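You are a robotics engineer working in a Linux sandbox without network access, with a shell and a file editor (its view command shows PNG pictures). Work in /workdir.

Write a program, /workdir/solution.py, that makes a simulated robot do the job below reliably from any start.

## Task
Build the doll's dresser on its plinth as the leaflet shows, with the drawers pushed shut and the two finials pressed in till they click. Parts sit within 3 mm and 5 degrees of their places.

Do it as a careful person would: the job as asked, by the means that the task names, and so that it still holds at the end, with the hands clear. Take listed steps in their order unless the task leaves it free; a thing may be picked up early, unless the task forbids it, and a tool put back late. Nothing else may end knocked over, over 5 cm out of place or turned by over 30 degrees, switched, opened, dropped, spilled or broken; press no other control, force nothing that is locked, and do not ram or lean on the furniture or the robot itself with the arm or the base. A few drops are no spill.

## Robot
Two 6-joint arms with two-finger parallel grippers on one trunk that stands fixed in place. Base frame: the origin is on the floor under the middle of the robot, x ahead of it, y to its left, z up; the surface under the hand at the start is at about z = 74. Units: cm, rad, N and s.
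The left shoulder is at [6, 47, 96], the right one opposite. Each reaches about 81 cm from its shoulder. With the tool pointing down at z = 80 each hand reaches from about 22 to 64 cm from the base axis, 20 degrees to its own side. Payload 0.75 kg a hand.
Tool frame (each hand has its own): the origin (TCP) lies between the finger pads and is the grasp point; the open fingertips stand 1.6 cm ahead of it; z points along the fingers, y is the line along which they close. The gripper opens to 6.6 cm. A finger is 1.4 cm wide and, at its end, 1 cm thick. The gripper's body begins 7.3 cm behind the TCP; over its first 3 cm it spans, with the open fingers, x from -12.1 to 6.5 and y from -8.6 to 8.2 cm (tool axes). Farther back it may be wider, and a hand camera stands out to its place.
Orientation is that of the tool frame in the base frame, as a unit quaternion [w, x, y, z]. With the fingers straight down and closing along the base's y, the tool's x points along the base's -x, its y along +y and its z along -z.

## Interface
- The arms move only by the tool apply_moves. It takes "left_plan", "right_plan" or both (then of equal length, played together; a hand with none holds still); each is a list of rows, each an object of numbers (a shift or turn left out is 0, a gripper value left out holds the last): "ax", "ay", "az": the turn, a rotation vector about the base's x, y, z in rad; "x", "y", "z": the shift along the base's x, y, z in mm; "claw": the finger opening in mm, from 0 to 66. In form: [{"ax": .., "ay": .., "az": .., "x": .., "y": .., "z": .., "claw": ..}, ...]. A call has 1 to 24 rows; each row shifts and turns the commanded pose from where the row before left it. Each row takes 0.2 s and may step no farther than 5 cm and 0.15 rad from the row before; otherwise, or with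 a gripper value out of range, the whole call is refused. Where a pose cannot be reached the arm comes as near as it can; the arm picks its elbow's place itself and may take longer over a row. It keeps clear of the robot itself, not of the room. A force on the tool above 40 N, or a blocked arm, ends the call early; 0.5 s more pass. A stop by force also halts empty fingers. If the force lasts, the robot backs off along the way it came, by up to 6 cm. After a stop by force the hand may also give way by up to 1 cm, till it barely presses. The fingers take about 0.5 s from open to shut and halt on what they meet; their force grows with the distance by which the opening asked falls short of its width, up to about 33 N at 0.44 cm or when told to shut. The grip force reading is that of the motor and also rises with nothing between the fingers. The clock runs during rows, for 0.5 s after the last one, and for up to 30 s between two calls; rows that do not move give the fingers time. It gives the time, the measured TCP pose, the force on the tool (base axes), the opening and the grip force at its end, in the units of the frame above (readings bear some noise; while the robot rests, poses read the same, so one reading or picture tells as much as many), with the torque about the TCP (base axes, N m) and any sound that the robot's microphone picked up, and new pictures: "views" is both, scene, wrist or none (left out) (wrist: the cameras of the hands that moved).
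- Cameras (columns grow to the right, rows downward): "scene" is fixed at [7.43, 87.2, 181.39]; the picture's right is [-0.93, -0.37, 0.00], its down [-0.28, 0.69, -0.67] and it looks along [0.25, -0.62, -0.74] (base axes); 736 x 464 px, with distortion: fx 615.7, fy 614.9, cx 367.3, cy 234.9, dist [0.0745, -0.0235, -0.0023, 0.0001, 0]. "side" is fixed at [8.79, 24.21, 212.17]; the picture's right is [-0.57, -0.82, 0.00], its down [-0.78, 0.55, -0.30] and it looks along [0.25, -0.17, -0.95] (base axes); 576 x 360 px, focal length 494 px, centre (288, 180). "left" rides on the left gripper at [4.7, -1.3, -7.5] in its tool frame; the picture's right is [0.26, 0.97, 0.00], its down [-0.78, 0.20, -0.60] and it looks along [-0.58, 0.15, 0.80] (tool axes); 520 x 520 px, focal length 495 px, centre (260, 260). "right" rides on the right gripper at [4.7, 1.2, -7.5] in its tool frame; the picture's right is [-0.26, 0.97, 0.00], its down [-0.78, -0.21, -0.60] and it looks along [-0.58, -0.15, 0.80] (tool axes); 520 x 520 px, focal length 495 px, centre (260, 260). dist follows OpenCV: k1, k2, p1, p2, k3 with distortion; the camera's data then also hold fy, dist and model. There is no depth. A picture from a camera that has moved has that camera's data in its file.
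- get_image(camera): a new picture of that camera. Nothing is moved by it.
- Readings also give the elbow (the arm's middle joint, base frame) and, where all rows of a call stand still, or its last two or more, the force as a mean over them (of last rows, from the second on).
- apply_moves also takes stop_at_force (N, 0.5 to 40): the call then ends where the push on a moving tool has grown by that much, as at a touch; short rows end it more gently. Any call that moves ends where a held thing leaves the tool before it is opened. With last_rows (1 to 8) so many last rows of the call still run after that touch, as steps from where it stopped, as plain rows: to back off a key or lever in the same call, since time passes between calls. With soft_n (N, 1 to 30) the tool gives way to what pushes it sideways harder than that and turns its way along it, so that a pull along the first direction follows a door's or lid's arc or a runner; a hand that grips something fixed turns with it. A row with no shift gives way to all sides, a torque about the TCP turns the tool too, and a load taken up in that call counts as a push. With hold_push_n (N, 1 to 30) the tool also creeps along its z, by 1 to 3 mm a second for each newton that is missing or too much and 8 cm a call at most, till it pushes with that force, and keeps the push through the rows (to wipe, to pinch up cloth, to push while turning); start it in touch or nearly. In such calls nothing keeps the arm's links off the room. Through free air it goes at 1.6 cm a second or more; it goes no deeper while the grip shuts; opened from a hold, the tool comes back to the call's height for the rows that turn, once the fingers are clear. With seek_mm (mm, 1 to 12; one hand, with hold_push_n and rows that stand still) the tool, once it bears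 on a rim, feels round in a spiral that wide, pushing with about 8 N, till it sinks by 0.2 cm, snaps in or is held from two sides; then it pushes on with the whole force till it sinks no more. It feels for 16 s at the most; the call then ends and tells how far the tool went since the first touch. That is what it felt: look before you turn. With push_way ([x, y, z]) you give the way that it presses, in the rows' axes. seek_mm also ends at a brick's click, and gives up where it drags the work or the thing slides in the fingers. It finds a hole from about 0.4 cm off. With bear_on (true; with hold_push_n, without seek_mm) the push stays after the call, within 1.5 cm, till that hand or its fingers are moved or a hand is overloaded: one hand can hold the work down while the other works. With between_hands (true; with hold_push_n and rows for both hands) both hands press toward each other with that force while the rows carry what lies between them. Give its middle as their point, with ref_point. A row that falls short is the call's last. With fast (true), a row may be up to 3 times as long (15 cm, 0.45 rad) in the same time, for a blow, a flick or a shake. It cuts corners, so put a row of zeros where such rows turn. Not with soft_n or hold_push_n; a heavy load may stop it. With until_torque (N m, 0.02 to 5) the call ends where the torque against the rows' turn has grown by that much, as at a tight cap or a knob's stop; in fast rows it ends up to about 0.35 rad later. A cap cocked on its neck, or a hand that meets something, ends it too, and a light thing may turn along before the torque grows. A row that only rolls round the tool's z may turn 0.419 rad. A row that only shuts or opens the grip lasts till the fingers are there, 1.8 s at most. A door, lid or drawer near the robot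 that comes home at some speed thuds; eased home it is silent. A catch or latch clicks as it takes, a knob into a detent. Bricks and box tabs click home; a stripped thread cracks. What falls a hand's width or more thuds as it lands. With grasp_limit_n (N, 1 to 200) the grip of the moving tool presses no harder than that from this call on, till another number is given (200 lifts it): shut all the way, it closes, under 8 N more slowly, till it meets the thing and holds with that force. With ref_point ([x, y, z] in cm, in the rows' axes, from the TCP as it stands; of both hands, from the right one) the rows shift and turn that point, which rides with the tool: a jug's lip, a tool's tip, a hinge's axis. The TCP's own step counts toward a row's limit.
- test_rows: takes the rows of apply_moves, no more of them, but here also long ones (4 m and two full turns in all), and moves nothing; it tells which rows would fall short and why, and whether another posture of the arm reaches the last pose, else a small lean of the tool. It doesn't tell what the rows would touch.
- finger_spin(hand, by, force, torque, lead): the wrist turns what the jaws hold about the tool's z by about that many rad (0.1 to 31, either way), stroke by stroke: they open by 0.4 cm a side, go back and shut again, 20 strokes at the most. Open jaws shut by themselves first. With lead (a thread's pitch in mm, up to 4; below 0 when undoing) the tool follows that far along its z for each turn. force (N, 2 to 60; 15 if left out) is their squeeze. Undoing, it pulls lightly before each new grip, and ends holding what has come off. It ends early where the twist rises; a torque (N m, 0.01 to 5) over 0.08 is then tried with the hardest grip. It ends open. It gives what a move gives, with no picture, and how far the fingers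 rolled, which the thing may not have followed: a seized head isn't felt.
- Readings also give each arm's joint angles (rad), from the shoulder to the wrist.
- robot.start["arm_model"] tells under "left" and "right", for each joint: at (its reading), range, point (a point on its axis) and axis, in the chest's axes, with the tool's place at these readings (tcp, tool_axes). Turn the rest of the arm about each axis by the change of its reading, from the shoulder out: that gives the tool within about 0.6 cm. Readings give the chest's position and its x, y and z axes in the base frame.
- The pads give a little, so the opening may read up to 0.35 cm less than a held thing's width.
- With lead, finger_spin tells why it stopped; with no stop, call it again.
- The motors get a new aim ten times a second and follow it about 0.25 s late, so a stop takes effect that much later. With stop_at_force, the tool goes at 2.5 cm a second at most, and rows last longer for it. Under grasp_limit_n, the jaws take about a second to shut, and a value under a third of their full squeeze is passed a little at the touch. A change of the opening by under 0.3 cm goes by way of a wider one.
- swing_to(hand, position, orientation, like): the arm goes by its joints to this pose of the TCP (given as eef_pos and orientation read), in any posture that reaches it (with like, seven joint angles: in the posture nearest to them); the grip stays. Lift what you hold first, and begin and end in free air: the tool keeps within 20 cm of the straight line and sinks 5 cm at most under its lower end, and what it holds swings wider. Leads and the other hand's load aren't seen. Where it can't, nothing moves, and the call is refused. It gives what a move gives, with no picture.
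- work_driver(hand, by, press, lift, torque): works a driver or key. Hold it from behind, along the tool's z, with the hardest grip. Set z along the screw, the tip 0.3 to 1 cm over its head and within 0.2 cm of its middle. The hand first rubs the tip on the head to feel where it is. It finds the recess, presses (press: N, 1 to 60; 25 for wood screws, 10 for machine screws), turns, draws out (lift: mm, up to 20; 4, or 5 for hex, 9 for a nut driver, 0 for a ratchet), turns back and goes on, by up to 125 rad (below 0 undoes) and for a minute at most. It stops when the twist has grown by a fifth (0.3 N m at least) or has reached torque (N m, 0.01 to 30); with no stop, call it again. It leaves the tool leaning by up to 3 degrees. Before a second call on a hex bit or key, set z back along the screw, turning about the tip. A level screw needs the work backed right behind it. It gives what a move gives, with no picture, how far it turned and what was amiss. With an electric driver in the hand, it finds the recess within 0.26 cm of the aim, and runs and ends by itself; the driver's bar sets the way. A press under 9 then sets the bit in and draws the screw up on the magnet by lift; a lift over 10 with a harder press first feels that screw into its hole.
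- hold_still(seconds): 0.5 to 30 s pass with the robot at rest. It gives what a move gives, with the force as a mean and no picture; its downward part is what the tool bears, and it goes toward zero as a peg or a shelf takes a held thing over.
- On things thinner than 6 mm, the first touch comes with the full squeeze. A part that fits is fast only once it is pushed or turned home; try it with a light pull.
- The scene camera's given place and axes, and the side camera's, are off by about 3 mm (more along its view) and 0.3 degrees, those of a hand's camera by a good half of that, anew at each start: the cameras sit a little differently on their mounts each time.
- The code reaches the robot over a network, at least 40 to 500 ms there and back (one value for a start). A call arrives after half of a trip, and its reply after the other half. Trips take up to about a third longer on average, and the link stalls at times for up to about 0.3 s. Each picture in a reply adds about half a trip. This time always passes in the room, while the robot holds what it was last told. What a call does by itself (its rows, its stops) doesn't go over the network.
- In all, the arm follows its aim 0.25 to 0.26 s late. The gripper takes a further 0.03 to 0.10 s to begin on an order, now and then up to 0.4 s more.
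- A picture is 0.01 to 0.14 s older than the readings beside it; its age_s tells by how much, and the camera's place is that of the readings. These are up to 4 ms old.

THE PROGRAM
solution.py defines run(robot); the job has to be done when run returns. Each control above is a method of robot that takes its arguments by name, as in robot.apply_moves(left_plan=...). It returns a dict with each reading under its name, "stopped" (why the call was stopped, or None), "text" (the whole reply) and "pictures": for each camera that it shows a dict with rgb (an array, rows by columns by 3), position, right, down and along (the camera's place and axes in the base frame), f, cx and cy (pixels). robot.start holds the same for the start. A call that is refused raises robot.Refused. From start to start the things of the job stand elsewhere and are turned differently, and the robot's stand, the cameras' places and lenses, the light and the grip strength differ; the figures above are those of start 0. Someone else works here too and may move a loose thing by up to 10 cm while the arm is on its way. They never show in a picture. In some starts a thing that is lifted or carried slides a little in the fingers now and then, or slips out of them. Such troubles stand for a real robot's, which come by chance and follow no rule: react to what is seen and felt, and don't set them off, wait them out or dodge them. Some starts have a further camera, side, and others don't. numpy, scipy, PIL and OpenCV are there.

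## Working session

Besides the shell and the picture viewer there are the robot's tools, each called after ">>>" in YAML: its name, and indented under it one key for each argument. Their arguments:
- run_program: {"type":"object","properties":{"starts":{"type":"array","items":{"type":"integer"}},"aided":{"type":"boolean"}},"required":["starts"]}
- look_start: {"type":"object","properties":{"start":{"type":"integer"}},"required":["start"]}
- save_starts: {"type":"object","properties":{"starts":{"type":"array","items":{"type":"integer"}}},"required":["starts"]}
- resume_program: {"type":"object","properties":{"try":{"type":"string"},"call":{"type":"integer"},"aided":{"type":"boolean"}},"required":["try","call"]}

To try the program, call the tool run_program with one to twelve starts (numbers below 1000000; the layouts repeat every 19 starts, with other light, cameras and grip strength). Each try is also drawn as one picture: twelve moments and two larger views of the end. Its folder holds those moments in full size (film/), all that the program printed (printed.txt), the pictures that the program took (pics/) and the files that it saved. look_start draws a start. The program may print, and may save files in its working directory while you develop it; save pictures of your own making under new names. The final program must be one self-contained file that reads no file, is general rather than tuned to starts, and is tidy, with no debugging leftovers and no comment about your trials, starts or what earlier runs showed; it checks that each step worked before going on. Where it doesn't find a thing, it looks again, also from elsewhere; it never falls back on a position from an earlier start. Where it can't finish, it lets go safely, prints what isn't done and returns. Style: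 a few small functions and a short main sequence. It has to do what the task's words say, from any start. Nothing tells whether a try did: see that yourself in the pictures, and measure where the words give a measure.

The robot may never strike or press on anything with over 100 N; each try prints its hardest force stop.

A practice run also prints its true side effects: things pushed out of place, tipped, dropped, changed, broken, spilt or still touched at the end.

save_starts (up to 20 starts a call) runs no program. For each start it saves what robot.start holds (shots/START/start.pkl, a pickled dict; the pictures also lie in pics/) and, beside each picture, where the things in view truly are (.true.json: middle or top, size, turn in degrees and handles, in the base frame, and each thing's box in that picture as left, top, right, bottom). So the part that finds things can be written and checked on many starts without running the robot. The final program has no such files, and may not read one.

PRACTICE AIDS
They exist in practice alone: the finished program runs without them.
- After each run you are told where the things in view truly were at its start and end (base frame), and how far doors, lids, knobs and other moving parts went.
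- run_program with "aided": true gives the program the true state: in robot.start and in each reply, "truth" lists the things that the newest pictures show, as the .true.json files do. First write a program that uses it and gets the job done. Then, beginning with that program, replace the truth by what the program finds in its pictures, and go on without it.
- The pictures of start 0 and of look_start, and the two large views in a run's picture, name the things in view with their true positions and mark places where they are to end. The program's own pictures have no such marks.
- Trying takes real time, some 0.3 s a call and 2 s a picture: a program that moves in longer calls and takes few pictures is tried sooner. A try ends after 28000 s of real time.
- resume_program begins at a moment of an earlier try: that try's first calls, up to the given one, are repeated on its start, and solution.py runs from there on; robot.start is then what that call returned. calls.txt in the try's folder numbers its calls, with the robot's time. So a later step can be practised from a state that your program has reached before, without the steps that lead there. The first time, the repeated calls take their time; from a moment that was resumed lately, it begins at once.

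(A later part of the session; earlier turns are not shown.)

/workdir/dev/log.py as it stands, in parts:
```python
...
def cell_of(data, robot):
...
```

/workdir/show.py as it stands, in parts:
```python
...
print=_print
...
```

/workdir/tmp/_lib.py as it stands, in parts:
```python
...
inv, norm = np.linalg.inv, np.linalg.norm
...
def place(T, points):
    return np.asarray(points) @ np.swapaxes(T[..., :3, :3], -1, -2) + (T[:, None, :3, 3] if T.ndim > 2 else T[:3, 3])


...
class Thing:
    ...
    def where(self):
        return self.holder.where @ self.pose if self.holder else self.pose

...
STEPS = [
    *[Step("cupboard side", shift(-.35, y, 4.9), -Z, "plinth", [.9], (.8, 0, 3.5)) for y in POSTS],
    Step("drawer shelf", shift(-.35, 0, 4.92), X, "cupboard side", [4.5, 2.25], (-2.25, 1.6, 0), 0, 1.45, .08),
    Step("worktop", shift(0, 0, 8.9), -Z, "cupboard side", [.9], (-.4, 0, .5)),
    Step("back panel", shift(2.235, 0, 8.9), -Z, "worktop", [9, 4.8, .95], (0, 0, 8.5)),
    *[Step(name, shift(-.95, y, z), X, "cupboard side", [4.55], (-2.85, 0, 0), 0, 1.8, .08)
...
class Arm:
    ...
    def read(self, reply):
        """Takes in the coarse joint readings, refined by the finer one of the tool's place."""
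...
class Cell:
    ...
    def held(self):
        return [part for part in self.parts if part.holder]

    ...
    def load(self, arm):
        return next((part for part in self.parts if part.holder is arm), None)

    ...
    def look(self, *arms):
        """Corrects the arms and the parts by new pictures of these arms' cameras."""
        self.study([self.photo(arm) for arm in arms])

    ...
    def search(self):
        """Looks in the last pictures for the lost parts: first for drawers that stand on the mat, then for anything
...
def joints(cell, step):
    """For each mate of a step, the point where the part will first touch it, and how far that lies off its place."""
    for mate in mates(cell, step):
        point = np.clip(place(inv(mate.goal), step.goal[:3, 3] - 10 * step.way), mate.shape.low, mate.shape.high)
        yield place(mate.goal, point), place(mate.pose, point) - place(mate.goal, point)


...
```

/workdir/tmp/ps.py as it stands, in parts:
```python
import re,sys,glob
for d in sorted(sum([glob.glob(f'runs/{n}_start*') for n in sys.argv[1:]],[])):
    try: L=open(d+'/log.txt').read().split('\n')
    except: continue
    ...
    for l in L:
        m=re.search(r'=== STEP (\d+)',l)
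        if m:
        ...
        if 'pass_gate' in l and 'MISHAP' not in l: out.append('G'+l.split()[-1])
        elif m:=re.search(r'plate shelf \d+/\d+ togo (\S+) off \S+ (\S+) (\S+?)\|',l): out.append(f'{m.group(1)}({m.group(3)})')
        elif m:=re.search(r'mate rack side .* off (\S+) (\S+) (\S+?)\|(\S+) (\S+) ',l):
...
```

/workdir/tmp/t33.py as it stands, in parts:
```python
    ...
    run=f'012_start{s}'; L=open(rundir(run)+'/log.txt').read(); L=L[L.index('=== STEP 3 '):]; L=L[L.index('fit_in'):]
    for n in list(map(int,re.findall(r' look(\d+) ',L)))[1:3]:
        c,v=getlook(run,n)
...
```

```bash
cd /workdir && cat src/f_cell.py; ./f.sh 026_start136 659 720 | head -70
```

```text
# ---------------------------------------------------------------- finding things

HEEL = np.array([1.9, 0, 1.4])
RESTS = [turn(X, a) for a in (0, 180, 90, -90)] + [turn(Y, a) for a in (90, -90)]


def resting_poses(shape, yaw_step):
    """The ways in which a part can lie on the mat, at the origin."""
    for rest in RESTS[-1:] if shape.is_round else RESTS:
        corners = place(rest, shape.starts)
        height = -corners[:, 2].min()
        foot = np.ptp(corners[corners[:, 2] < .05 - height], axis=0)
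        if foot[:2].max() > height and (foot[:2].min() > height or np.ptp(corners[:, 2]) < 1.5):
            yield from (shift(z=height) @ turn(Z, yaw) @ rest for yaw in range(0, 360, yaw_step))


def on_mat(point, margin=0):
    return (abs(point[..., :2] - (-6, 0)) < np.add((15, 34), margin)).all()


def edge_gaps(rgb, usable):
    """For 16 bearings, how far each pixel is from an edge of the picture that has this bearing."""
    logs = 100 * np.log(cv2.GaussianBlur(np.float32(rgb), (0, 0), .8) + 25)
    dx, dy = cv2.Sobel(logs, -1, 1, 0), cv2.Sobel(logs, -1, 0, 1)
    edges = (cv2.Canny(np.int16(dx), np.int16(dy), 25, 50, L2gradient=True) > 0) & usable
    doubled = np.arctan2(2 * (dx * dy).sum(2), (dx * dx - dy * dy).sum(2))
    return np.array([cv2.distanceTransform(np.uint8(~edges | (np.cos(doubled - k * np.pi / 8) < .85)), cv2.DIST_L2, 3)
                     for k in range(16)])


class Misfit:
    """The colours and edges in a view that the known things do not explain."""

    def __init__(self, view, things):
        drawing = draw(view, things)
        self.view, self.near, self.usable = view, drawing.near, (drawing.face > 0) & ~drawing.hidden
        self.actual, expected = tint(cv2.blur(view.rgb, (2, 2))), tint(drawing.colours)[drawing.face]
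        names = np.array([str(thing.name) for thing in things])[drawing.owners]
        mat, table, leaflet = [self.usable & (names == name)[drawing.face] for name in ("mat", "table", "leaflet")]
        for ground in [ground for ground in (mat, table, leaflet) if ground.sum() > 8000]:
            expected[ground] += np.median((self.actual - expected)[ground], axis=0).clip(-.25, .25)
        self.error = np.where(self.usable, np.minimum(np.square(self.actual - expected).sum(2), .25), 0)
        self.gaps = edge_gaps(view.rgb, self.usable)
        known = edge_gaps(np.nan_to_num(drawing.colours, nan=150)[drawing.face], self.usable) * ~leaflet
        self.news = np.clip(known / 3 - .5, .15, 1)

    def sight(self, local):
        """The rows and columns of points before the camera, and whether no known thing hides them."""
        at = self.view.pixels(np.maximum(local, np.float32((-np.inf, -np.inf, 1)))) + .5
        x, y = np.moveaxis(at.clip(0, self.view.size - 1).astype(int), -1, 0)
        inside = (at > 0).all(-1) & (at < self.view.size).all(-1) & (local[..., 2] > 5)
        return y, x, inside & self.usable[y, x] & (self.near[y, x] * (local[..., 2] - .3) < 1)

    def suspicion(self, points):
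        """How likely it is that these points belong to an unknown thing."""
        y, x, shown = self.sight(place(inv(self.view.camera.where), points))
        edges = cv2.blur(np.float32(((self.gaps == 0) & (self.news == 1)).any(0)), (15, 15))
        return .002 + shown * np.square(4 * cv2.blur(self.error, (9, 9)) + 2 * edges)[y, x]

    def explained(self, on_faces, on_edges, poses, slack):
        """How much a part would explain in each of the poses; its edges may lie off by slack pixels."""
        M, f = inv(self.view.camera.where) @ poses, self.view.f
        (points, areas, colours), (marks, normals, stretches), turns = on_faces, on_edges, pose(axes=M[:, :3, :3])
        local = place(M, points)
        y, x, shown = self.sight(local)
        pixels = np.maximum(-(place(turns, areas) * local).sum(2), 0) / np.maximum(local[..., 2], 1) ** 3 * f * f
        by_colour = self.error[y, x] - np.minimum(np.square(self.actual[y, x] - tint(colours)).sum(2) / 2, .25)
        total = (by_colour * pixels * shown).sum(1) / 4
        local, way = place(M, marks), place(turns, stretches)
        y, x, shown = self.sight(local)
        depth = np.maximum(local[..., 2:], 1)
        way = (way[..., :2] - local[..., :2] * way[..., 2:] / depth) / depth * f
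        bearing = np.round(np.arctan2(way[..., 0], -way[..., 1]) * 16 / np.pi).astype(int) % 16
        by_edge = np.maximum(1 - self.gaps[bearing, y, x] / slack, 0) * self.news[bearing, y, x] - .2
        return total + 1.5 * (by_edge * norm(way, axis=2) * shown * ((place(turns, normals) * local).sum(2) < 0)).sum(1)


class Hunt:
    """Seeks, among all the poses in which a part can have come to rest, those that best explain some views."""
    GRID = np.moveaxis(np.mgrid[-27:11:.5, -44:44:.5, -2.5:22:.5], 0, -1)

    def __init__(self, cell):
        self.misfits = [Misfit(view, cell.scenery() + cell.keep_off[-1:]) for view in cell.views]
        points = self.GRID.reshape(-1, 3)
        self.free = room(points[:, None], 0, cell.obstacles(), 6).reshape(self.GRID.shape[:3])
        suspicion = np.prod([misfit.suspicion(points) for misfit in self.misfits], 0)
        self.spots = points[lots(suspicion * (self.free.ravel() > 0) * (6 - self.free.ravel()), 16000)]

    def merits(self, shape, poses, count=400, slack=4):
        """What each pose explains, less for sticking in known things and for hovering."""
        on_faces, on_edges = shape.on_faces(count), shape.on_edges(count)
        cells = (place(poses, np.vstack([on_faces[0][::2], on_edges[0][::2]])) - self.GRID[0, 0, 0]) * 2 + .5
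        gaps = self.free[tuple(np.moveaxis(cells.clip(0, np.subtract(self.free.shape, 1)).astype(int), -1, 0))]
        explained = sum(misfit.explained(on_faces, on_edges, poses, slack) for misfit in self.misfits)
        sticking, hovering = np.maximum(-gaps, 0).mean(1), np.maximum(gaps.min(1) - .3, 0)
        return np.maximum(explained, 0) * np.exp(-4 * sticking - .3 * hovering)

    def best_poses(self, shape, upright):
        """The three best of many random poses, after each has been bettered by ever smaller random steps."""
        def allowed(T):
            T = T.reshape(-1, 4, 4)
            if not upright:
                return T
            return pose(T[:, :3, 3] * (1, 1, 0) - shape.low * Z, rotation(Z, np.arctan2(T[:, 1, 0], T[:, 0, 0])))

        count, rounds = len(self.spots), 8 if upright else 16
        poses = turn(Z, dice.uniform(0, 360, count)) @ dice.choice(RESTS[:1] * 2 + RESTS, count)
        poses[::2, :3, :3] = Rotation.random(count // 2, random_state=dice).as_matrix()
        poses = allowed(pose(self.spots) @ poses @ pose(-.7 * dice.choice(shape.points, count)))
        merits = self.merits(shape, poses, 60, 20)
        for kept, size in zip(np.geomspace(20 * rounds, 20, rounds).astype(int), np.geomspace(.8, .06, rounds)):
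            poses = poses[np.argsort(-merits)[:kept]]
            steps = dice.normal(0, size, (26 * kept, 6)) * (1, 1, 1, .25, .25, .25) * (dice.random((26 * kept, 6)) < .6)
            stepped = moved(poses.repeat(26, 0), steps).reshape(kept, 26, 4, 4)
            poses = allowed(np.hstack([poses[:, None] @ shape.flips, stepped]))
            merits = self.merits(shape, poses, int(80 / size ** .5), 3 + 15 * size).reshape(kept, 30)
            poses, merits = poses[30 * np.arange(kept) + merits.argmax(1)], merits.max(1)
        best = []
        for T in poses[np.argsort(-merits)]:
            steps = (step_to(T @ flip, other) * (1, 1, 1, 5, 5, 5) for other in best for flip in shape.flips)
            if all(abs(step).max() > .7 for step in steps):
                best.append(T)
        return best[:3]

    def borne_out(self, part):
        return self.merits(part.shape, part.pose[None]) > part.edges_in_view * (.3 if part.shape.is_round else 2)


def find_kit(picture):
    """The kit's frame in the robot's, from the green mat and what is fixed on it, or None."""
    given, height = camera_pose(picture), 76.5
    view = View(picture, Thing("camera", given))
    grid = np.moveaxis(np.mgrid[0:110:.5, -80:80:.5, height:height + 1][..., 0], 0, -1)
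    from_above = cv2.remap(view.rgb, np.float32(view.project(grid)), None, cv2.INTER_LINEAR)
    redness, yellowness = np.moveaxis(tint(from_above), -1, 0)
    green = np.float32((redness < -.12) & (yellowness > -.12) & (from_above[..., 1] > 35))
    outline, options = np.moveaxis(np.mgrid[-42:42:.5, -42:42:.5, 0:1][..., 0], 0, -1), []
    for yaw in range(-45, 46):
        beyond = (abs(place(shift(6) @ turn(Z, -yaw), outline.reshape(-1, 3))[:, :2]) - (15, 34)).max(1)
        template = np.float32((beyond < 0) - 1. * ((beyond > 0) & (beyond < 3))).reshape(168, 168)
        fits = cv2.matchTemplate(green, template, cv2.TM_CCORR)
        options.append((fits.max(), yaw, *np.unravel_index(fits.argmax(), fits.shape)))
    _, yaw, row, column = max(options)
    view.camera.expect(inv(shift(*grid[row + 84, column + 84]) @ turn(Z, yaw)) @ given, spread(2, 2, 2, .01, .01, .03))
    things = [Thing(name, np.eye(4)) for name in ("mat", "table")] + [Thing(name, shift(*at)) for name, *at in HOLDERS]
    _, in_view, found = fit([view], things, [view.camera], ((8, 6), (4, 3), (3,)))
    kit = given @ inv(view.camera.pose)
    if found > .4 * in_view:
        return pose(kit[:3, 3], rotation(Z, np.arctan2(kit[1, 0], kit[0, 0])))


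class Cell:
    """The arms and all that is known to be around them."""

    def __init__(self, robot, kit):
        self.robot, self.setbacks, self.views, self.clues = robot, 0, [], []
        self.arms = left, right = [Arm(robot, name, kit) for name in ("left", "right")]
        left.other, right.other = right, left
        self.fixtures = [Thing(name, np.eye(4)) for name in ("mat", "table")]
        self.keep_off = [Thing("platform", inv(kit)), Thing("clutter", np.eye(4)),
                         Thing("leaflet", shift(11, 0, -1.8) @ turn(Y, 30))]
        self.parts = [Thing(name, shift(*at), IN_HOLDER) for name, *at in HOLDERS]
        self.parts[0].goal, self.parts[0].doubt = self.parts[0].pose, IN_PLACE

    @property
    def lost(self):
        return sorted(KIT - collections.Counter(part.name for part in self.parts))

    @property
    def held(self):
        return [part for part in self.parts if part.holder]

    @property
    def open_steps(self):
        return [step for step in STEPS if not self.built(step)]

    def built(self, step):
        return next((part for part in self.parts if np.array_equal(part.goal, step.goal)), None)

    def load(self, arm):
        return next((part for part in self.parts if part.holder is arm), None)

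    def scenery(self, but=None):
        hands = [piece for arm in self.arms for piece in arm.parts()]
        return self.fixtures + [part for part in self.parts if part is not but] + hands

    def obstacles(self, but=None):
        return self.fixtures + self.keep_off + [part for part in self.parts if part is not but and not part.holder]

    def photo(self, arm):
        return View(self.robot.get_image(camera=arm.name)["pictures"][arm.name], arm.camera)

    def look(self, *arms):
        """Corrects the arms and the parts by new pictures of these arms' cameras."""
        self.study([self.photo(arm) for arm in arms])

    def study(self, views):
        self.views, loaded_last = views, sorted(views, key=lambda view: bool(self.load(view.camera.holder)))
        for count, view in enumerate(loaded_last):
            self.align(view, loaded_last[:count] if self.load(view.camera.holder) else [])
        doubts = fit(views, self.scenery(), self.arms + self.parts, together=self.sway()).doubts
        for arm, doubt in zip(self.arms, doubts):
            arm.home, arm.doubt = arm.error, doubt + .02 * DRIFT
        for view in views:
            self.tell_colours(view)

    def sway(self):
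        """The likely step of the arms and the parts when a held part, if it is in touch, tips the dresser back."""
        standing = [part for part in self.parts if part.goal is not None and part.name != "plinth"]
        touched = any(room(place(part.where, part.shape.points)[None], 0, standing) < .25 for part in self.held)
        steps = [np.r_[np.cross(Y, part.home[:3, 3] - HEEL), Y] * (part in standing) for part in self.parts]
        return .03 * touched * np.concatenate([np.zeros(18), *steps])

    def align(self, view, onlookers):
        """Lays the drawing on a picture by the arm that took it, and on those that show what this arm holds;
        from several beginnings if it fits poorly."""
        arm, things, options = view.camera.holder, self.scenery(), []
        steps = [rough_aim(view, things, arm), np.zeros(9), *dice.multivariate_normal(np.zeros(9), 1.5 * arm.doubt, 10)]
        for error in arm.error + np.array(steps):
            arm.nudge(error - arm.error)
            _, in_view, found = fit([view, *onlookers], things, [arm], ((14, 8), (4, 3)))
            options.append((2.5 * found - in_view - 2 * arm.from_home() @ inv(arm.doubt) @ arm.from_home(), arm.error))
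            if found > .65 * in_view:
                break
        arm.nudge(max(options, key=lambda option: option[0])[1] - arm.error)

    def tell_colours(self, view):
        """Names each loose drawer by the colour that its front has shown so far."""
        things, (redness, yellowness) = self.scenery(), np.moveaxis(tint(view.rgb), -1, 0)
        drawing, votes = draw(view, things), np.int8(redness > .55) - (yellowness < -.3)
        for index, part in enumerate(things):
            if part.name in DRAWERS and part.goal is None and part.seen:
                front = np.flatnonzero(drawing.owners == index)[:6]
                part.redness += votes[np.isin(drawing.face, front) & ~drawing.hidden].sum()
                part.name = DRAWERS[int(part.redness < 0)] if abs(part.redness) > 20 else part.name

    def calibrate(self, view):
        """Finds how a hand's camera sits on its mount, by the fingertips in its picture."""
        camera, fingers, options = view.camera, view.camera.holder.parts(), []
        fingers[0].doubt = fingers[1].doubt = IN_PLACE
        for x, y in itertools.product((0, -.25, .25), repeat=2):
            camera.pose = camera.home @ shift(x, y)
            doubts, in_view, found = fit([view], fingers, [camera])
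            options.append((3 * found - in_view, camera.pose, doubts[0]))
        _, camera.pose, camera.doubt = max(options, key=lambda option: option[0])

    def fitting(self, views, candidates, but=None):
        """Lays the edges of candidates for a part on the pictures', and sorts them, the best first."""
        for part in candidates:
            fit(views, self.scenery(but) + [part], [part], ((10, 6), (4, 3)))
        return sorted(candidates, key=lambda part: -part.merit)

    def finds(self, hunt, names, upright):
        """Parts of these kinds that the last pictures seem to show, the best first."""
        poses = [(name, T @ flip) for name in sorted(names) for T in hunt.best_poses(SHAPES[name], upright)
                 for flip in SHAPES[name].flips]
        candidates = [Thing(name, T, ON_MAT if upright else ASTRAY) for name, T in poses
                      if T[2, 2] > 0 or not (upright or "shelf" in name)]
        return [part for part in self.fitting(self.views, candidates) if part.clearly_seen and hunt.borne_out(part)]

    def search(self):
        """Looks in the last pictures for the lost parts: first for drawers that stand on the mat, then for anything
        that has fallen anyhow. That takes two pictures; what needs a closer look is noted as a clue."""
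        while self.lost:
            hunt, names = Hunt(self), set(self.lost)
            found = (self.finds(hunt, names & set(DRAWERS), True) or self.finds(hunt, names, False))[:1]
            if not found or found[0].doubt is ASTRAY and len(self.views) < 2:
                self.clues += [part.pose[:3, 3] for part in found]
                return
            found[0].expect(found[0].pose, ON_MAT)
            self.parts += found
            for view in self.views:
                self.tell_colours(view)

    def forget(self, parts):
        self.parts = [part for part in self.parts if part not in parts]
        self.clues += [part.where[:3, 3] * (1, 1, .6) for part in parts]

    def seek(self, parts):
        """Takes parts for lost, and looks for them in the last pictures."""
        self.forget(parts)
        if parts:
            self.search()
659 look119 l -0.5 +1.9 +1.8|-0.3 +1.3 +1.1 all 650/985 MISSED cs 10/31 MISSED rs 18/80
659 ps 99/110 togo 2.52 off -25.2 -2.7 +5.2|-0.7 +0.7 -0.6 
659 mate ds [-0.35 0. 4.92] 63/87 off -0.1 +0.4 -0.0|-2.0 +0.1 +0.5
659 mate worktop [0. 0. 8.9] 237/301 off -1.8 -2.9 -0.2|-1.8 -1.5 +0.3
659 mate back panel [2.23 0. 8.9 ] 19/38 off -0.0 -0.3 +0.1|+1.6 +0.4 -0.1
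659 mate cs [-0.35 0. 4.9 ] 17/29 off +0.1 -0.6 +0.1|+2.9 -0.9 -0.0
659 mate cs [-0.35 6.2 4.9 ] 15/39 off +0.3 +0.2 +0.1|+2.3 -0.2 +0.1
659 mate rs [ 0.8 -6.2 13.4] 7/22 off -0.8 -3.2 +0.0|-0.9 +0.5 +0.0
659 mate rs [ 0.8 6.2 13.4] 18/80 off +0.2 +1.7 -0.0|-1.3 +0.1 -0.0
659 mate ps [ 0.8 0. 12.15] 63/92 off -1.3 -1.9 -0.5|-1.2 -0.5 +0.4
659 mate red drawer [-0.95 3.1 2.93] 30/37 off -0.2 +1.6 -0.1|-0.7 -0.5 +0.3
659 REFOUND cs 17/29 -> 29/30 by +0.4 +0.1 +0.1|+2.5 -0.6 -0.0
659 REFOUND back panel 19/38 -> 28/43 by -0.2 -1.5 +0.1|+0.2 +2.3 -0.2
659 search ['cs', 'rs'] -> [] clues [[-0.3, -6.2, 2.9], [0.8, 6.4, 8.0], [-0.4, 6.1, 14.0]]
659 lay_down [-17. -30. 5.63] [[-0.3, 0.4, -0.9], [0.5, -0.7, -0.5], [-0.8, -0.6, -0.0]]
661 !! apply_moves None ['heard: thud'] 
663 look120 r +0.5 -2.3 -2.5|-0.6 +0.1 -0.0 all 207/216
663 ps 82/89 at [-16.92 -30.25 9.05] [-105.3 -66. 126.3] 
664 r move -1.2 +2.0 -29.1 miss -0.4 -0.3 +0.2|-0.0 -0.0 +0.0 o 0.5/22.3 
665 r move +0.4 +0.3 -6.7 miss -0.6 -0.3 -1.0|-0.0 +0.1 +0.0 o 0.5/22.4 
665 let_go 
667 r move -0.2 -0.1 +12.0 miss -0.7 -0.4 +0.3|-0.2 +0.2 +0.0 o 1.63/0.1 
668 r move -0.2 -0.1 +23.0 miss -0.2 -0.4 -0.7|+0.0 -0.0 -0.0 o 1.63/0.1 
668 view_closely [-0.4 6.1 14. ] 0
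672 look121 l -0.1 -3.1 -3.3|+0.2 -1.2 -1.4 r -0.7 -0.9 +1.3|+0.4 +0.5 +0.3 all 1162/1422 MISSED rs 4/63 MISSED ps 51/178
672 ps 0/0 at [-17.07 -30.03 5.63] [-106. -67.7 124.6] 
672 search ['cs', 'rs'] -> [] clues [[-0.3, -6.2, 2.9], [0.8, 6.4, 8.0]]
672 view_closely [0.8 6.4 8. ] 35
677 look122 l -1.8 -2.2 -0.4|-0.2 -0.0 -0.4 r +0.3 -0.2 -1.4|-0.1 -0.0 -0.0 all 1254/1721 MISSED rs 7/130 MISSED ps 59/285 MISSED 
677 ps 0/0 at [-17.07 -30.03 5.63] [-106. -67.7 124.6] 
677 mate red drawer [-0.95 -3.1 2.93] 17/49 off -1.4 +0.9 -0.1|-0.4 -0.3 +0.2
677 search ['cs', 'rs'] -> [] clues [[-0.3, -6.2, 2.9]]
677 view_closely [-0.3 -6.2 2.9] -35
683 look123 l -1.1 -1.6 -1.2|-0.0 +0.4 -0.0 r -0.2 +0.0 -0.2|-0.2 -0.1 -0.1 all 1352/1751 MISSED rs 25/85 MISSED ps 18/229 MISSED 
683 ps 0/0 at [-17.07 -30.03 5.63] [-106. -67.7 124.6] 
683 mate rs [ 0.8 -6.2 13.4] 25/85 off +0.1 -2.3 +0.0|-0.4 -0.0 +0.1
683 search ['cs', 'rs'] -> [] clues []
683 look_down_on -7 22
685 look124 l +0.3 +2.5 -1.0|+0.2 -0.2 +0.3 all 62/83
685 ps 0/0 at [-17.07 -30.03 5.63] [-106. -67.7 124.6] 
685 search ['cs', 'rs'] -> [] clues [[3.8, 27.2, 4.4]]
685 view_closely [ 3.8 27.2 4.4] 0
686 MISHAP in view_closely no view for the right camera
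686 view_closely [ 3.8 27.2 4.4] -35
687 MISHAP in view_closely no view for the right camera
687 view_closely [ 3.8 27.2 4.4] 35
689 MISHAP in view_closely no view for the right camera
689 look_down_on -7 -24
691 look125 r +0.1 -0.3 -0.5|-0.0 -0.0 +0.0 all 495/714 MISSED back panel 10/31 MISSED ps 22/172
691 ps 22/172 at [-17.05 -29.97 5.63] [-105.2 -72.5 126.5] 
691 mate back panel [2.23 0. 8.9 ] 10/31 off +0.3 -1.7 +0.0|-0.9 -0.3 +0.3
691 mate blue drawer [-0.95 -3.1 6.75] 20/29 off -0.4 +3.2 +0.1|-0.0 +0.1 -0.4
691 mate red drawer [-0.95 -3.1 2.93] 23/30 off -0.3 +3.3 +0.1|-0.1 +0.4 -0.4
691 search ['cs', 'ps', 'rs'] -> [] clues [[-17.0, -30.0, 3.4], [-17.1, -27.0, -0.1]]
691 search ['cs', 'ps', 'rs'] -> [] clues [[-17.0, -30.0, 3.4], [-17.1, -27.0, -0.1], [-17.2, -27.0, 0.5]]
691 view_closely [-17.2 -27. 0.5] 0
696 look126 l -0.1 -1.5 +5.0|-0.5 -0.2 -0.3 r -0.1 +0.1 +0.4|+0.0 +0.1 -0.0 all 494/512
696 search ['cs', 'ps', 'rs'] -> ['ps [-17.25 -27.04 0.34] [ 0. -0. -148.]', 'rs [ 1.32 -22.54 1.69] [ 19. 95. -18.]'] clues [[-17
696 view_closely [-17. -30. 3.4] -35
700 look127 l +0.3 -0.6 -1.3|+0.0 -0.0 +0.2 r +0.4 -0.0 +0.1|+0.0 -0.0 +0.1 all 788/875 MISSED back panel 12/43
700 search ['cs'] -> [] clues []
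700 view_closely [-17. -30. 3.4] 35
704 look128 l +0.6 +0.0 +2.1|-0.1 -0.2 -0.1 r +0.2 +0.0 -0.5|+0.1 +0.3 +0.1 all 690/744
704 search ['cs'] -> [] clues []
704 look_down_on -9 3
706 look129 l +0.1 -0.1 -1.0|-0.1 +0.2 +0.2 all 510/604 MISSED ps 4/40
706 search ['cs'] -> [] clues []
706 look_down_on -7 -8
708 look130 l +0.6 +1.1 -0.7|-0.0 -0.0 +0.1 all 852/921
708 search ['cs'] -> [] clues []
```

View /workdir/tmp/a.png

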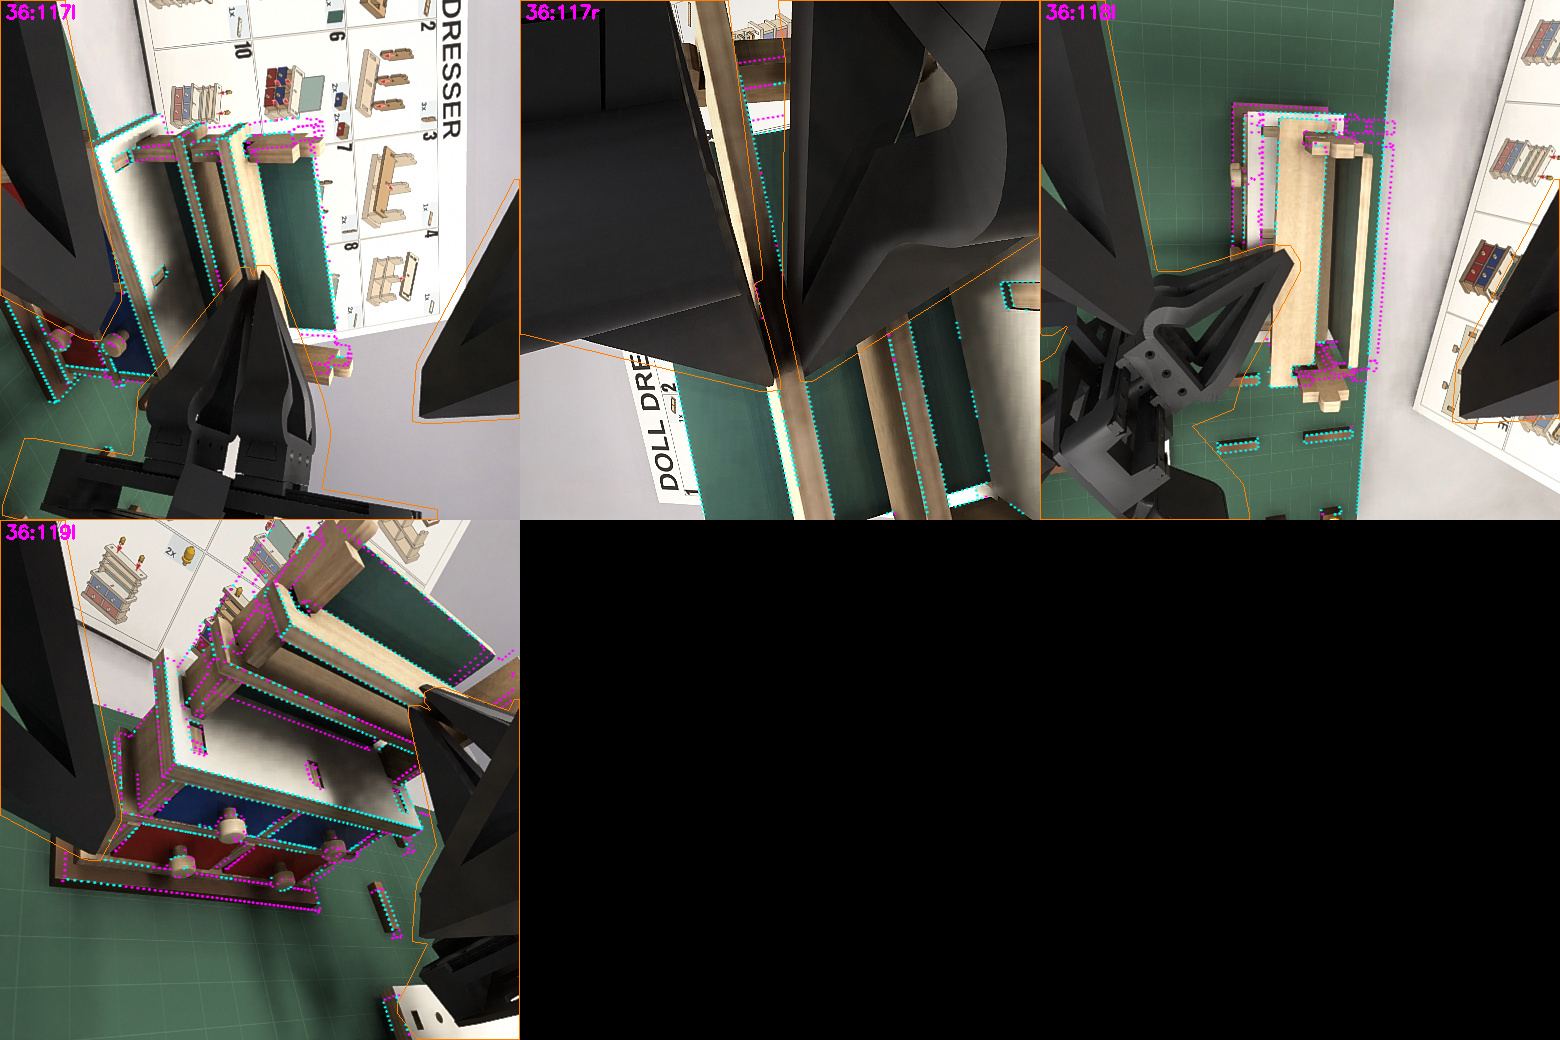

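```bash
cd /workdir && cat show.py | head -60; sed -n 120,160p src/b_shapes.py
```

```text
"""show.py RUN n1 n2 ... : overlays of looks (after fit); -b before; -r raw"""
from lib import *
import glob
exec(open('/workdir/dev/log.py').read().split('_look, _photo')[0])
print=_print
def rundir(r): return sorted(glob.glob(f'/workdir/runs/{r}*'))[0]
def getlook(run,n,key='after'):
    d=pickle.load(open(f'{rundir(run)}/look{n:03d}.pkl','rb')); c=cell_of(d[key],None)
    arms=[a for name in d['arms'] for a in c.arms if a.name==name]
    views=[View(dict(rgb=cv2.imdecode(j,1),f=f,cx=260,cy=260),a.camera) for j,f,a in zip(d['jpg'],d['f'],arms)]
    c.views=views
    return c,views
def getstate(run,i): return cell_of(pickle.load(open(f'{rundir(run)}/state{i:02d}.pkl','rb'))['state'],None)
if __name__=='__main__':
    a=sys.argv[2:]; ns=[int(x) for x in a if x[0]!='-']; ims=[];lab=[]; k=2 if '-2' in a else 1
    for n in ns:
        c,views=getlook(sys.argv[1],n,'before' if '-b' in a else 'after')
        for v in views:
            ims.append(np.rot90(up(v.rgb,k),2) if '-r' in a else overlay(v,c.scenery(),k)); lab.append(f'{n}{v.camera.holder.name[0]}')
    sheet('a',ims,min(len(ims),3 if k==1 else 2),lab)
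        """Random points on the edges, the normal of each one's face, and the stretch of edge that it stands for."""
        sides = (self.ends - self.starts) * (not self.is_round)
        edges = lots(norm(sides, axis=1), count)
        points = self.starts[edges] + dice.random((count, 1)) * sides[edges]
        return points, self.normals[self.face_of[edges]], unit(sides[edges]) * norm(sides, axis=1).sum() / count


def block_shape(colour, *boxes):
    return Shape([face for box in boxes for face in box_faces(box, colour)], boxes)


def notch(at, mouth, half=.33):
    return [(mouth, at + half, .15), (0, at + half), (0, at - half), (mouth, at - half, .15)]


def upright_shape(depth, height, foot, head, notches):
    """A side: half its depth and height, the spans of its two tenons, the heights of its notches."""
    tip = height + .9
    corners = [(-depth, -height), (foot[0], -height), (foot[0], -tip, .15), (foot[1], -tip, .15),
               (foot[1], -height), (depth, -height), (depth, height), (head[1], height), (head[1], tip, .15),
               (head[0], tip, .15), (head[0], height), (-depth, height)]
    corners += [corner for at in notches for corner in notch(at, -depth, .34)]
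    boxes = [centred(0, 0, depth, .3, -height, height), (*foot, -.3, .3, -tip, 0), (*head, -.3, .3, 0, tip)]
    return Shape(placed_faces(turn(X, 90), board(corners, -.3, .3)), boxes)


def shelf_shape(depth, notches):
    corners = [(-depth, -7.1), (depth, -7.1)] + [c for at in notches for c in notch(at, depth)[::-1]]
    return Shape(board(corners + [(depth, 7.1), (-depth, 7.1)], -.28, .28), [centred(0, 0, depth, 7.1, -.28, .28)])


def slab_shape(depth, length, height, top, holes):
    return Shape(board(rectangle(0, 0, depth, length), -height, height, top=top, holes=holes),
                 [centred(0, 0, depth, length, -height, height)])


def drawer_shape(colour):
    front, floor = centred(-1.4, 0, .2, 2.75, -1.53, 1.53), centred(.7, 0, 1.9, 2.45, -1.53, -1.23)
    outline = [(-1.2, -2.75), (2.9, -2.75, .2), (2.9, 2.75, .2), (-1.2, 2.75)]
    walls = board(outline + [(-1.2, 2.45), (2.6, 2.45), (2.6, -2.45), (-1.2, -2.45)], -1.53, 1.53)
    profile = [(-2.85, .45), (-2.8, .56), (-2.68, .64), (-2.3, .64), (-2.18, .5), (-2.18, .3), (-1.6, .3)]
```

```bash
cd /workdir && export OMP_NUM_THREADS=1 OPENBLAS_NUM_THREADS=1; cat > tmp/ps2.py <<'EOF'
import re,sys,glob; sys.path.insert(0,'/workdir')
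from show import *
for d in sorted(sum([glob.glob(f'runs/{n}_start*') for n in sys.argv[1:]],[])):
    try: L=open(d+'/log.txt').read().split('\n')
    except: continue
    on=False; out=[]; look=None
    for l in L:
        m=re.search(r'=== STEP (\d+)',l)
        if m:
            if out: print(d[5:].replace('_start',':'),' '.join(out)); out=[]
            on=m.group(1) in('12','13'); k=int(m.group(1))
            if on: out=['S'+m.group(1)]
        if not on: continue
        l=re.sub(' +',' ',l)
        if m:=re.search(r'look(\d+) ',l): look=int(m.group(1))
        if 'let_go' in l and len(out)>2: on=False
        if m:=re.search(r'plate shelf \d+/\d+ togo (\S+) off',l):
            try:
                dd=pickle.load(open(f'{d}/look{look:03d}.pkl','rb')); c=cell_of(dd['after'],None)
            except Exception as e: out.append('?'); continue
            st=STEPS[k]; p=c.held[0] if c.held else None
            if p is None: continue
            D=p.where@inv(st.goal)
            rel=[10*(pt+off-place(D,pt)) for pt,off in joints(c,st)]
            out.append(f'{m.group(1)}[y'+','.join(f'{r[1]:+.1f}' for r in rel)+' z'+','.join(f'{r[2]:+.1f}' for r in rel)+']')
    if out: print(d[5:].replace('_start',':'),' '.join(out))
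EOF
time python3 tmp/ps2.py 026 024 022 > tmp/ps2.txt; grep S13 tmp/ps2.txt | cut -c1-260; echo; grep S12 tmp/ps2.txt | cut -c1-200
```

```text
022:58 S13 3.92[y-3.8,-3.5 z-1.1,-1.6] 1.88[y-0.1,+0.4 z-0.3,-0.4] 1.21[y-2.7,-2.2 z+0.1,+0.2] 1.69[y-0.0,-0.0 z-0.2,-0.1] 0.86[y-0.7,-0.1 z-0.6,-0.3]
022:59 S13 3.40[y-0.2,+0.3 z-2.9,-3.3] 1.86[y-0.8,+0.0 z-2.2,-2.3] 0.59[y-1.3,-0.1 z-1.1,-0.5]
022:60 S13 3.81[y-1.2,-0.4 z+1.1,+0.7] 2.21[y-3.5,-3.0 z-1.1,-0.4] 1.81[y-2.9,-2.8 z-0.5,-0.0] 0.65[y-0.9,-0.2 z-0.1,+0.3]
022:61 S13 3.95[y-2.0,-1.7 z+2.7,+2.7] 2.02[y-0.8,-0.7 z-0.9,-0.9] 0.57[y-0.5,-0.1 z-0.8,-0.3]
022:62 S13 3.59[y-1.9,-1.6 z-2.8,-2.6] 1.96[y-0.3,+0.3 z-1.0,-0.7] 0.71[y-0.6,+0.0 z-0.4,-0.2]
022:63 S13 3.27[y-0.5,-0.6 z-2.0,-3.0] 1.89[y+0.4,+0.4 z+1.7,+1.4] 0.78[y+2.7,+2.2 z-2.1,-1.5]
022:64 S13 3.70[y-0.4,-0.8 z+3.1,+1.2] 1.91[y+0.2,-0.6 z-1.3,-1.1] 0.56[y+0.3,-0.8 z-0.3,-0.3]
022:64 S13
022:66 S13 3.68[y+1.2,+1.4 z-0.3,+1.2] 2.03[y-0.7,-0.3 z-0.8,-0.5] 0.88[y-0.8,-0.6 z-0.4,-0.2]
022:72 S13 4.10[y-1.4,-1.2 z-1.3,-0.2] 1.97[y-0.4,-0.4 z-1.7,-1.4] 0.77[y+0.2,+0.0 z-0.7,-0.7]
022:75 S13 3.77[y+0.3,+0.7 z-1.6,-1.6] 1.95[y-0.3,-0.2 z-0.3,-0.3] 0.71[y-0.7,+0.1 z-0.8,-0.7]
024:100 S13
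024:102 S13 3.92[y-0.4,-0.2 z+0.3,+0.7] 2.01[y-1.2,-0.3 z-0.6,-0.8] 0.68[y-1.1,-0.3 z-0.8,-0.4]
024:103 S13 3.55[y+1.3,+1.6 z+0.3,+1.4] 2.00[y-0.0,+0.8 z-0.4,-0.0] 0.62[y-1.2,-0.2 z-0.2,+0.1]
024:104 S13 3.54[y+0.6,+0.9 z+0.6,+0.3] 1.94[y-0.3,+0.1 z-1.6,-1.3] 0.68[y-1.3,-0.6 z-1.2,-0.8]
024:110 S13 3.93[y-1.6,-1.4 z-1.1,-1.7] 1.83[y+0.2,+0.6 z-0.7,-0.5] 0.59[y-0.3,+0.1 z-0.4,-0.6]
024:111 S13 3.90[y-1.7,-2.0 z-1.2,-1.1] 1.94[y+0.4,-0.4 z-0.8,-1.3] 0.83[y-0.1,-1.1 z-0.8,-0.3]
024:113 S13 3.80[y-0.3,+0.2 z-0.0,+0.1] 1.90[y-0.7,+0.3 z-1.0,-0.7] 0.81[y-1.2,-0.2 z-0.6,-0.9]
024:95 S13 3.53[y+2.1,+2.5 z-0.5,-1.2] 1.92[y+0.0,+0.3 z+0.1,-0.4] 0.82[y-1.0,-0.1 z-0.6,-0.5]
024:96 S13 3.87[y-3.4,-3.1 z-0.2,-0.5] 2.01[y-1.6,-1.0 z-0.3,-0.1] 0.62[y-0.7,+0.2 z-0.6,-0.6]
024:97 S13 3.41[y+0.1,+0.5 z-3.9,-3.5] 1.99[y-1.8,-0.5 z-0.6,-0.6] 0.80[y-0.9,-0.6 z-1.1,-0.5]
024:98 S13 3.94[y-3.0,-2.5 z+0.4,+0.1] 2.03[y-1.1,-0.3 z-1.2,-0.6] 0.71[y-0.8,+0.1 z-0.6,-0.7]
024:99 S13 3.96[y+0.5,+0.7 z+3.5,+5.6] 1.99[y+0.2,+0.3 z-0.4,-0.8] 1.22[y-1.9,-1.0 z+0.2,-0.2] 1.72[y-0.5,-0.6 z-1.3,-1.0] 1.25[y-2.2,-1.4 z+0.1,-0.1] 1.83[y-0.4,-0.4 z-0.3,-0.6] 0.63[y-0.0,+0.0 z-0.8,+0.1]
026:128 S13 3.62[y+2.7,+2.9 z-0.6,-1.3] 2.03[y-0.9,-0.5 z-0.8,-0.3] 0.77[y-0.5,+0.2 z-0.3,-0.2]
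026:129 S13 3.77[y-0.8,-0.3 z-0.1,+1.1] 1.96[y-0.4,+0.3 z-0.4,+0.1] 1.22[y-2.7,-2.6 z-0.2,+0.5] 1.62[y-2.1,+0.1 z-0.2,+0.3] 0.78[y-0.4,+0.3 z-0.4,+0.0]
026:130 S13 4.02[y+3.5,+4.1 z+1.5,+3.3] 2.03[y-2.2,-1.4 z-0.7,-0.5] 1.19[y-2.3,-2.1 z-0.4,-0.1] 1.77[y-0.2,+0.7 z-0.7,-0.0] 0.80[y-0.8,+0.2 z-0.4,-0.4]
026:131 S13 4.04[y-1.2,-0.7 z+1.6,+3.6] 1.87[y-0.9,+0.1 z-1.5,-0.7] 0.73[y-1.3,-0.6 z-1.0,-0.4]
026:132 S13 3.58[y+0.4,+0.1 z+1.2,+2.3] 1.90[y+0.1,+0.3 z-1.1,-0.6] 0.73[y-0.2,-0.2 z-0.7,-0.7]
026:133 S13 3.55[y-3.2,-2.8 z+0.3,-0.2] 1.96[y+0.9,+1.6 z-0.7,-0.4] 0.68[y-0.8,+0.1 z-0.6,-0.7]
026:134 S13 3.65[y-1.8,-1.3 z-1.4,-1.1] 1.99[y-0.1,+0.6 z-0.3,-0.4] 1.09[y-1.0,-0.2 z+0.1,-0.1] 1.70[y-0.3,+1.1 z+0.5,-0.2] 1.23[y-2.9,-2.4 z+0.2,+0.0] 1.61[y-2.5,+1.4 z-0.5,-1.1] 0.69[y-0.4,-0.1 z-0.6,-0.7]
026:135 S13 3.64[y-1.0,-0.8 z+0.5,+0.4] 1.89[y-0.7,-0.3 z-1.3,-1.0] 0.74[y-0.4,+0.2 z-0.3,-0.2]
026:136 S13 3.48[y-1.5,-1.0 z-3.4,-2.6] 2.21[y-2.9,-1.8 z-1.0,+0.4] 1.86[y-1.8,-0.8 z-0.7,-0.8] 1.08[y-0.4,-0.5 z-0.0,+0.5] 1.49[y+1.0,+0.5 z-0.2,+0.9] 1.25[y-1.8,-1.7 z-0.1,+0.6] 1.43[y-2.4,-1.6 z-0.8,-0.8] 1.20[y-1.9,-2.0 z-0.3,+0.4] 1.58[y+2.4,+2.1 z-0.6,+0
026:137 S13 4.05[y+1.3,+1.3 z+3.6,+3.0] 2.09[y-0.5,-0.3 z-1.4,-1.4] 0.72[y-0.5,-0.4 z-0.9,-0.5]
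026:139 S13 3.43[y+1.9,+1.8 z-2.4,-3.5] 2.11[y-0.6,+1.1 z-0.9,-0.6] 1.75[y-0.6,+0.6 z-0.3,-0.4] 0.68[y+0.2,+0.3 z-0.9,-1.8]

022:58 S12 3.02[y-2.2,-2.1 z-1.1,-0.7] 1.91[y+0.6,+0.6 z-1.1,-1.0] 0.78[y+0.5,+0.8 z-0.3,-0.2]
022:59 S12 3.31[y-5.1,-5.6 z-0.3,-1.4] 2.03[y+1.9,+1.6 z+0.3,+0.2] 1.00[y+1.7,+0.9 z-2.2,-1.4] 0.46[y+1.2,+1.2 z-1.0,-0.6]
022:60 S12 3.47[y+2.3,+2.2 z-1.5,-1.5] 2.00[y+0.6,+0.3 z-1.1,-1.0] 0.79[y+0.8,+0.6 z-0.3,-0.5]
022:61 S12 3.26[y-3.0,-3.2 z+2.9,+2.2] 1.96[y-1.0,-1.1 z-0.4,-0.0] 0.68[y+0.3,+1.0 z-2.5,-1.5]
022:62 S12 3.05[y-4.2,-3.7 z-2.5,-2.2] 1.95[y+0.1,+1.1 z-0.5,-0.4] 0.79[y+0.8,+1.4 z-0.7,-0.7]
022:63 S12 3.54[y+0.1,+1.1 z+1.3,+0.7] 1.96[y+0.0,+0.7 z-0.6,-1.2] 0.86[y+1.5,+2.0 z-1.9,-1.8]
022:64 S12 3.30[y-2.6,-3.2 z+0.3,+0.2] 2.00[y-0.4,-0.2 z-0.3,-0.1] 1.20[y+0.8,-1.2 z-0.1,+0.4] 1.58[y-2.3,+0.4 z-0.5,-0.8] 0.99[y+0.8,+0.6 z-0.0,+0.6] 0.73[y+0.9,+0.3 z+0.1,+0.5]
022:66 S12 3.09[y-4.3,-3.6 z-2.7,-2.6] 1.90[y-0.2,+0.4 z-1.5,-0.9] 0.77[y+0.5,+0.9 z-0.0,-0.4]
022:72 S12 3.26[y-2.4,-2.1 z-1.0,-0.9] 1.94[y+0.3,+0.8 z-0.7,-0.5] 1.30[y-2.0,-1.2 z-0.3,-0.6] 1.48[y-2.1,+0.8 z-0.3,-1.0] 0.91[y+0.1,+0.3 z-0.1,-0.3] 0.62[y+0.0,+0.4 z-0.2,-0.3]
022:75 S12 3.55[y-1.8,-1.9 z-2.3,-1.7] 1.91[y+0.1,+0.3 z-1.3,-0.9] 0.75[y+0.5,+0.8 z-0.3,-0.4]
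024:100 S12 3.36[y+1.1,+0.7 z+0.9,+2.9] 2.28[y-4.1,-4.6 z-3.2,-4.8] 3.13[y-0.6,-0.3 z+1.0,-0.8] 1.82[y+0.0,-0.0 z-1.2,-1.0] 0.73[y-0.1,-0.2 z+0.1,-0.4]
024:102 S12 3.37[y-1.0,-0.6 z+2.8,+1.5] 2.13[y+0.6,+0.5 z+0.8,+0.4] 1.66[y-0.1,-0.0 z+0.4,-0.1] 0.82[y+0.6,-0.3 z-0.1,-1.2]
024:103 S12 3.33[y+2.6,+2.5 z-4.8,-2.5] 1.99[y+0.6,+1.1 z-1.2,-0.6] 0.72[y+0.7,+0.8 z-0.3,-0.7]
024:104 S12 3.20[y-0.1,-0.4 z-4.7,-3.4] 1.96[y-0.0,-0.2 z-1.5,-1.1] 0.74[y-0.4,+0.1 z+0.1,-0.2]
024:110 S12 3.17[y-3.4,-3.4 z-0.8,-2.1] 1.99[y+0.3,+0.5 z-0.4,-0.2] 0.76[y+1.0,+0.6 z-0.1,-0.1]
024:111 S12 3.72[y+1.1,+0.8 z-0.8,-0.5] 2.00[y+1.6,+0.6 z-1.0,+0.2] 0.80[y+0.9,+1.8 z-1.2,-1.1]
024:113 S12 3.51[y-1.4,-0.9 z-0.4,-0.8] 1.87[y+0.2,+0.6 z-1.6,-1.1] 0.70[y+0.1,+0.8 z+0.4,+0.2]
024:95 S12 3.31[y-1.1,-1.6 z-1.8,-1.7] 1.90[y+0.5,+0.1 z+0.1,+0.2] 0.91[y+0.1,+0.2 z-0.2,-0.2] 0.46[y+0.9,+0.9 z-0.3,-0.2]
024:96 S12 3.48[y-1.0,-0.9 z-2.1,-2.4] 1.78[y+0.4,+0.8 z-1.5,-1.4] 0.64[y+0.9,-1.7 z-0.6,-1.1]
024:97 S12 3.37[y-1.4,-1.7 z-2.3,-2.1] 1.97[y+0.1,-0.3 z-0.6,-0.7] 0.76[y+1.4,+1.4 z-1.2,-1.2]
024:98 S12 3.58[y+0.2,+0.1 z+1.1,+1.2] 2.01[y+0.5,+0.4 z+0.2,-0.3] 0.79[y+1.1,+1.3 z-0.4,-0.9]
024:99 S12 3.54[y-1.3,-1.0 z+0.2,+0.1] 1.94[y-0.1,-0.1 z-1.1,-1.5] 0.77[y+2.5,+1.6 z-1.0,-1.3]
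026:128 S12 3.58[y+3.3,+3.5 z-1.5,-0.7] 1.99[y+0.2,+0.4 z-1.1,-0.4] 0.73[y+0.7,+1.6 z-0.9,-0.6]
026:129 S12 3.42[y-4.6,-4.3 z+0.8,+0.3] 1.97[y-0.1,-0.3 z-0.2,-0.3] 0.80[y+0.2,+0.5 z+0.2,-0.7]
026:130 S12 3.61[y-0.2,-0.5 z+2.0,+1.9] 1.99[y+0.2,+0.3 z-0.7,-1.2] 0.68[y+0.8,+1.2 z-0.1,-0.1]
026:131 S12 3.22[y-1.0,-1.1 z+0.5,+0.7] 1.92[y+0.2,+0.1 z-0.2,-0.6] 0.76[y+0.9,+1.2 z-1.9,-1.6]
026:132 S12 3.30[y-0.9,-1.0 z-2.3,-2.3] 1.82[y+0.4,+0.2 z-1.0,-1.4] 0.82[y+1.6,+1.5 z-1.4,-1.6]
026:133 S12 3.49[y-1.2,-0.4 z-3.6,-1.8] 1.85[y+0.3,+0.7 z-0.8,-0.8] 0.67[y+0.3,+0.2 z+0.3,-0.2]
026:134 S12 3.46[y-1.0,-0.7 z-2.0,-2.1] 1.97[y-0.1,+0.1 z-0.9,-0.7] 1.04[y-0.1,+0.2 z+0.4,-0.3] 0.49[y+0.6,+0.8 z-0.2,-0.4]
026:135 S12 3.15[y-1.1,-1.0 z-0.4,-1.0] 1.92[y-0.2,-0.3 z-1.4,-1.3] 0.77[y+1.8,+1.5 z-0.9,-1.5]
026:136 S12 3.39[y+1.7,+1.6 z+0.1,+0.3] 2.03[y+0.3,+0.7 z-0.4,-0.3] 0.74[y+0.5,+0.7 z+0.2,-0.1]
026:137 S12 3.40[y-1.6,-2.5 z-1.5,-1.8] 1.97[y+1.0,+0.0 z-0.2,-0.1] 0.84[y+1.4,+2.8 z-2.1,-1.5]
026:138 S12 3.34[y-0.6,-0.9 z-2.2,-1.8] 1.95[y-0.0,+0.2 z-1.1,-0.6] 0.92[y+1.2,+1.8 z-1.2,-1.5] 0.62[y+0.5,+0.9 z-3.8,-3.5]
026:139 S12 3.50[y-0.0,+0.2 z+1.3,+0.6] 1.92[y-0.2,-0.8 z-0.5,-0.2] 0.77[y+0.3,+1.0 z-0.7,-0.8]
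real	0m1.142s
user	0m0.878s
sys	0m0.106s
```

```bash
cd /workdir; ls tmp | grep src_; grep -l "weave" tmp/e*.py | head; ls -la --time-style=full-iso $(grep -l weave tmp/e*.py) | cut -c30-; ls -d --time-style=full-iso -l runs/0{0,1,2}*_start* | awk '{print substr($9,6,3), $6, substr($7,1,5)}' | sort -u -k1,1
```

```text
src_009
src_012
src_019
src_019b
src_022
src_023
src_024
src_025
src_026
src_before_012
tmp/e200.py
tmp/e201.py
tmp/e219.py
 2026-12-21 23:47:54.713655916 +0000 tmp/e200.py
 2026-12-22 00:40:43.366322161 +0000 tmp/e201.py
 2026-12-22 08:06:55.385379834 +0000 tmp/e219.py
002 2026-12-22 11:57
003 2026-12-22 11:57
004 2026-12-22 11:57
005 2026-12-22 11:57
006 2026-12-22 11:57
007 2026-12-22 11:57
008 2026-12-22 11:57
009 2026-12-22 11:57
010 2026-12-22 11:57
011 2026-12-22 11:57
012 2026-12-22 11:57
013 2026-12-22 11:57
014 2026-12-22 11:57
015 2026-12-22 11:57
016 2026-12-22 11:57
018 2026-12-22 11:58
019 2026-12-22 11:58
020 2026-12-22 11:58
021 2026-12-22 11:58
022 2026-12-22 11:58
023 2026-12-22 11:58
024 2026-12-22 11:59
025 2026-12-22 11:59
026 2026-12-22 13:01
```

```bash
cd /workdir && for f in $(grep -l weave tmp/e*.py); do echo "== $f"; grep -n -A7 "def weave" $f | cut -c1-170; grep -n "weave" $f | grep -v "def weave" | cut -c1-200; done | head -90
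```

```text
== tmp/e200.py
2:sub('src/d_arm.py','''    def run_up(self''','''    def weave(self, T):
3-        """Slides along x to T, swaying sideways and up and down, so that edges that bear on each other slip past."""
4-        step, phases = step_to(self.where, T), np.linspace(0, 4 * np.pi, 37)
5-        poses = [shift(0, .15 * np.sin(a), .14 * np.sin(1.5 * a)) @ moved(self.where, step * min(a / 6, 1)) for a in phases]
6-        self.follow(self.line(.3, *poses), 0 * Z)
7-
8-    def run_up(self''')
9-sub('src/i_skills.py','''            arm.slide(tool_for(part, step, gate - depth, aside))
10:''','''            (arm.weave if "shelf" in part.name and not first else arm.slide)(tool_for(part, step, gate - depth, aside))
== tmp/e201.py
24:        (arm.weave if "shelf" in part.name else arm.slide)(end)
== tmp/e219.py
55:# B: weave in thirds
```

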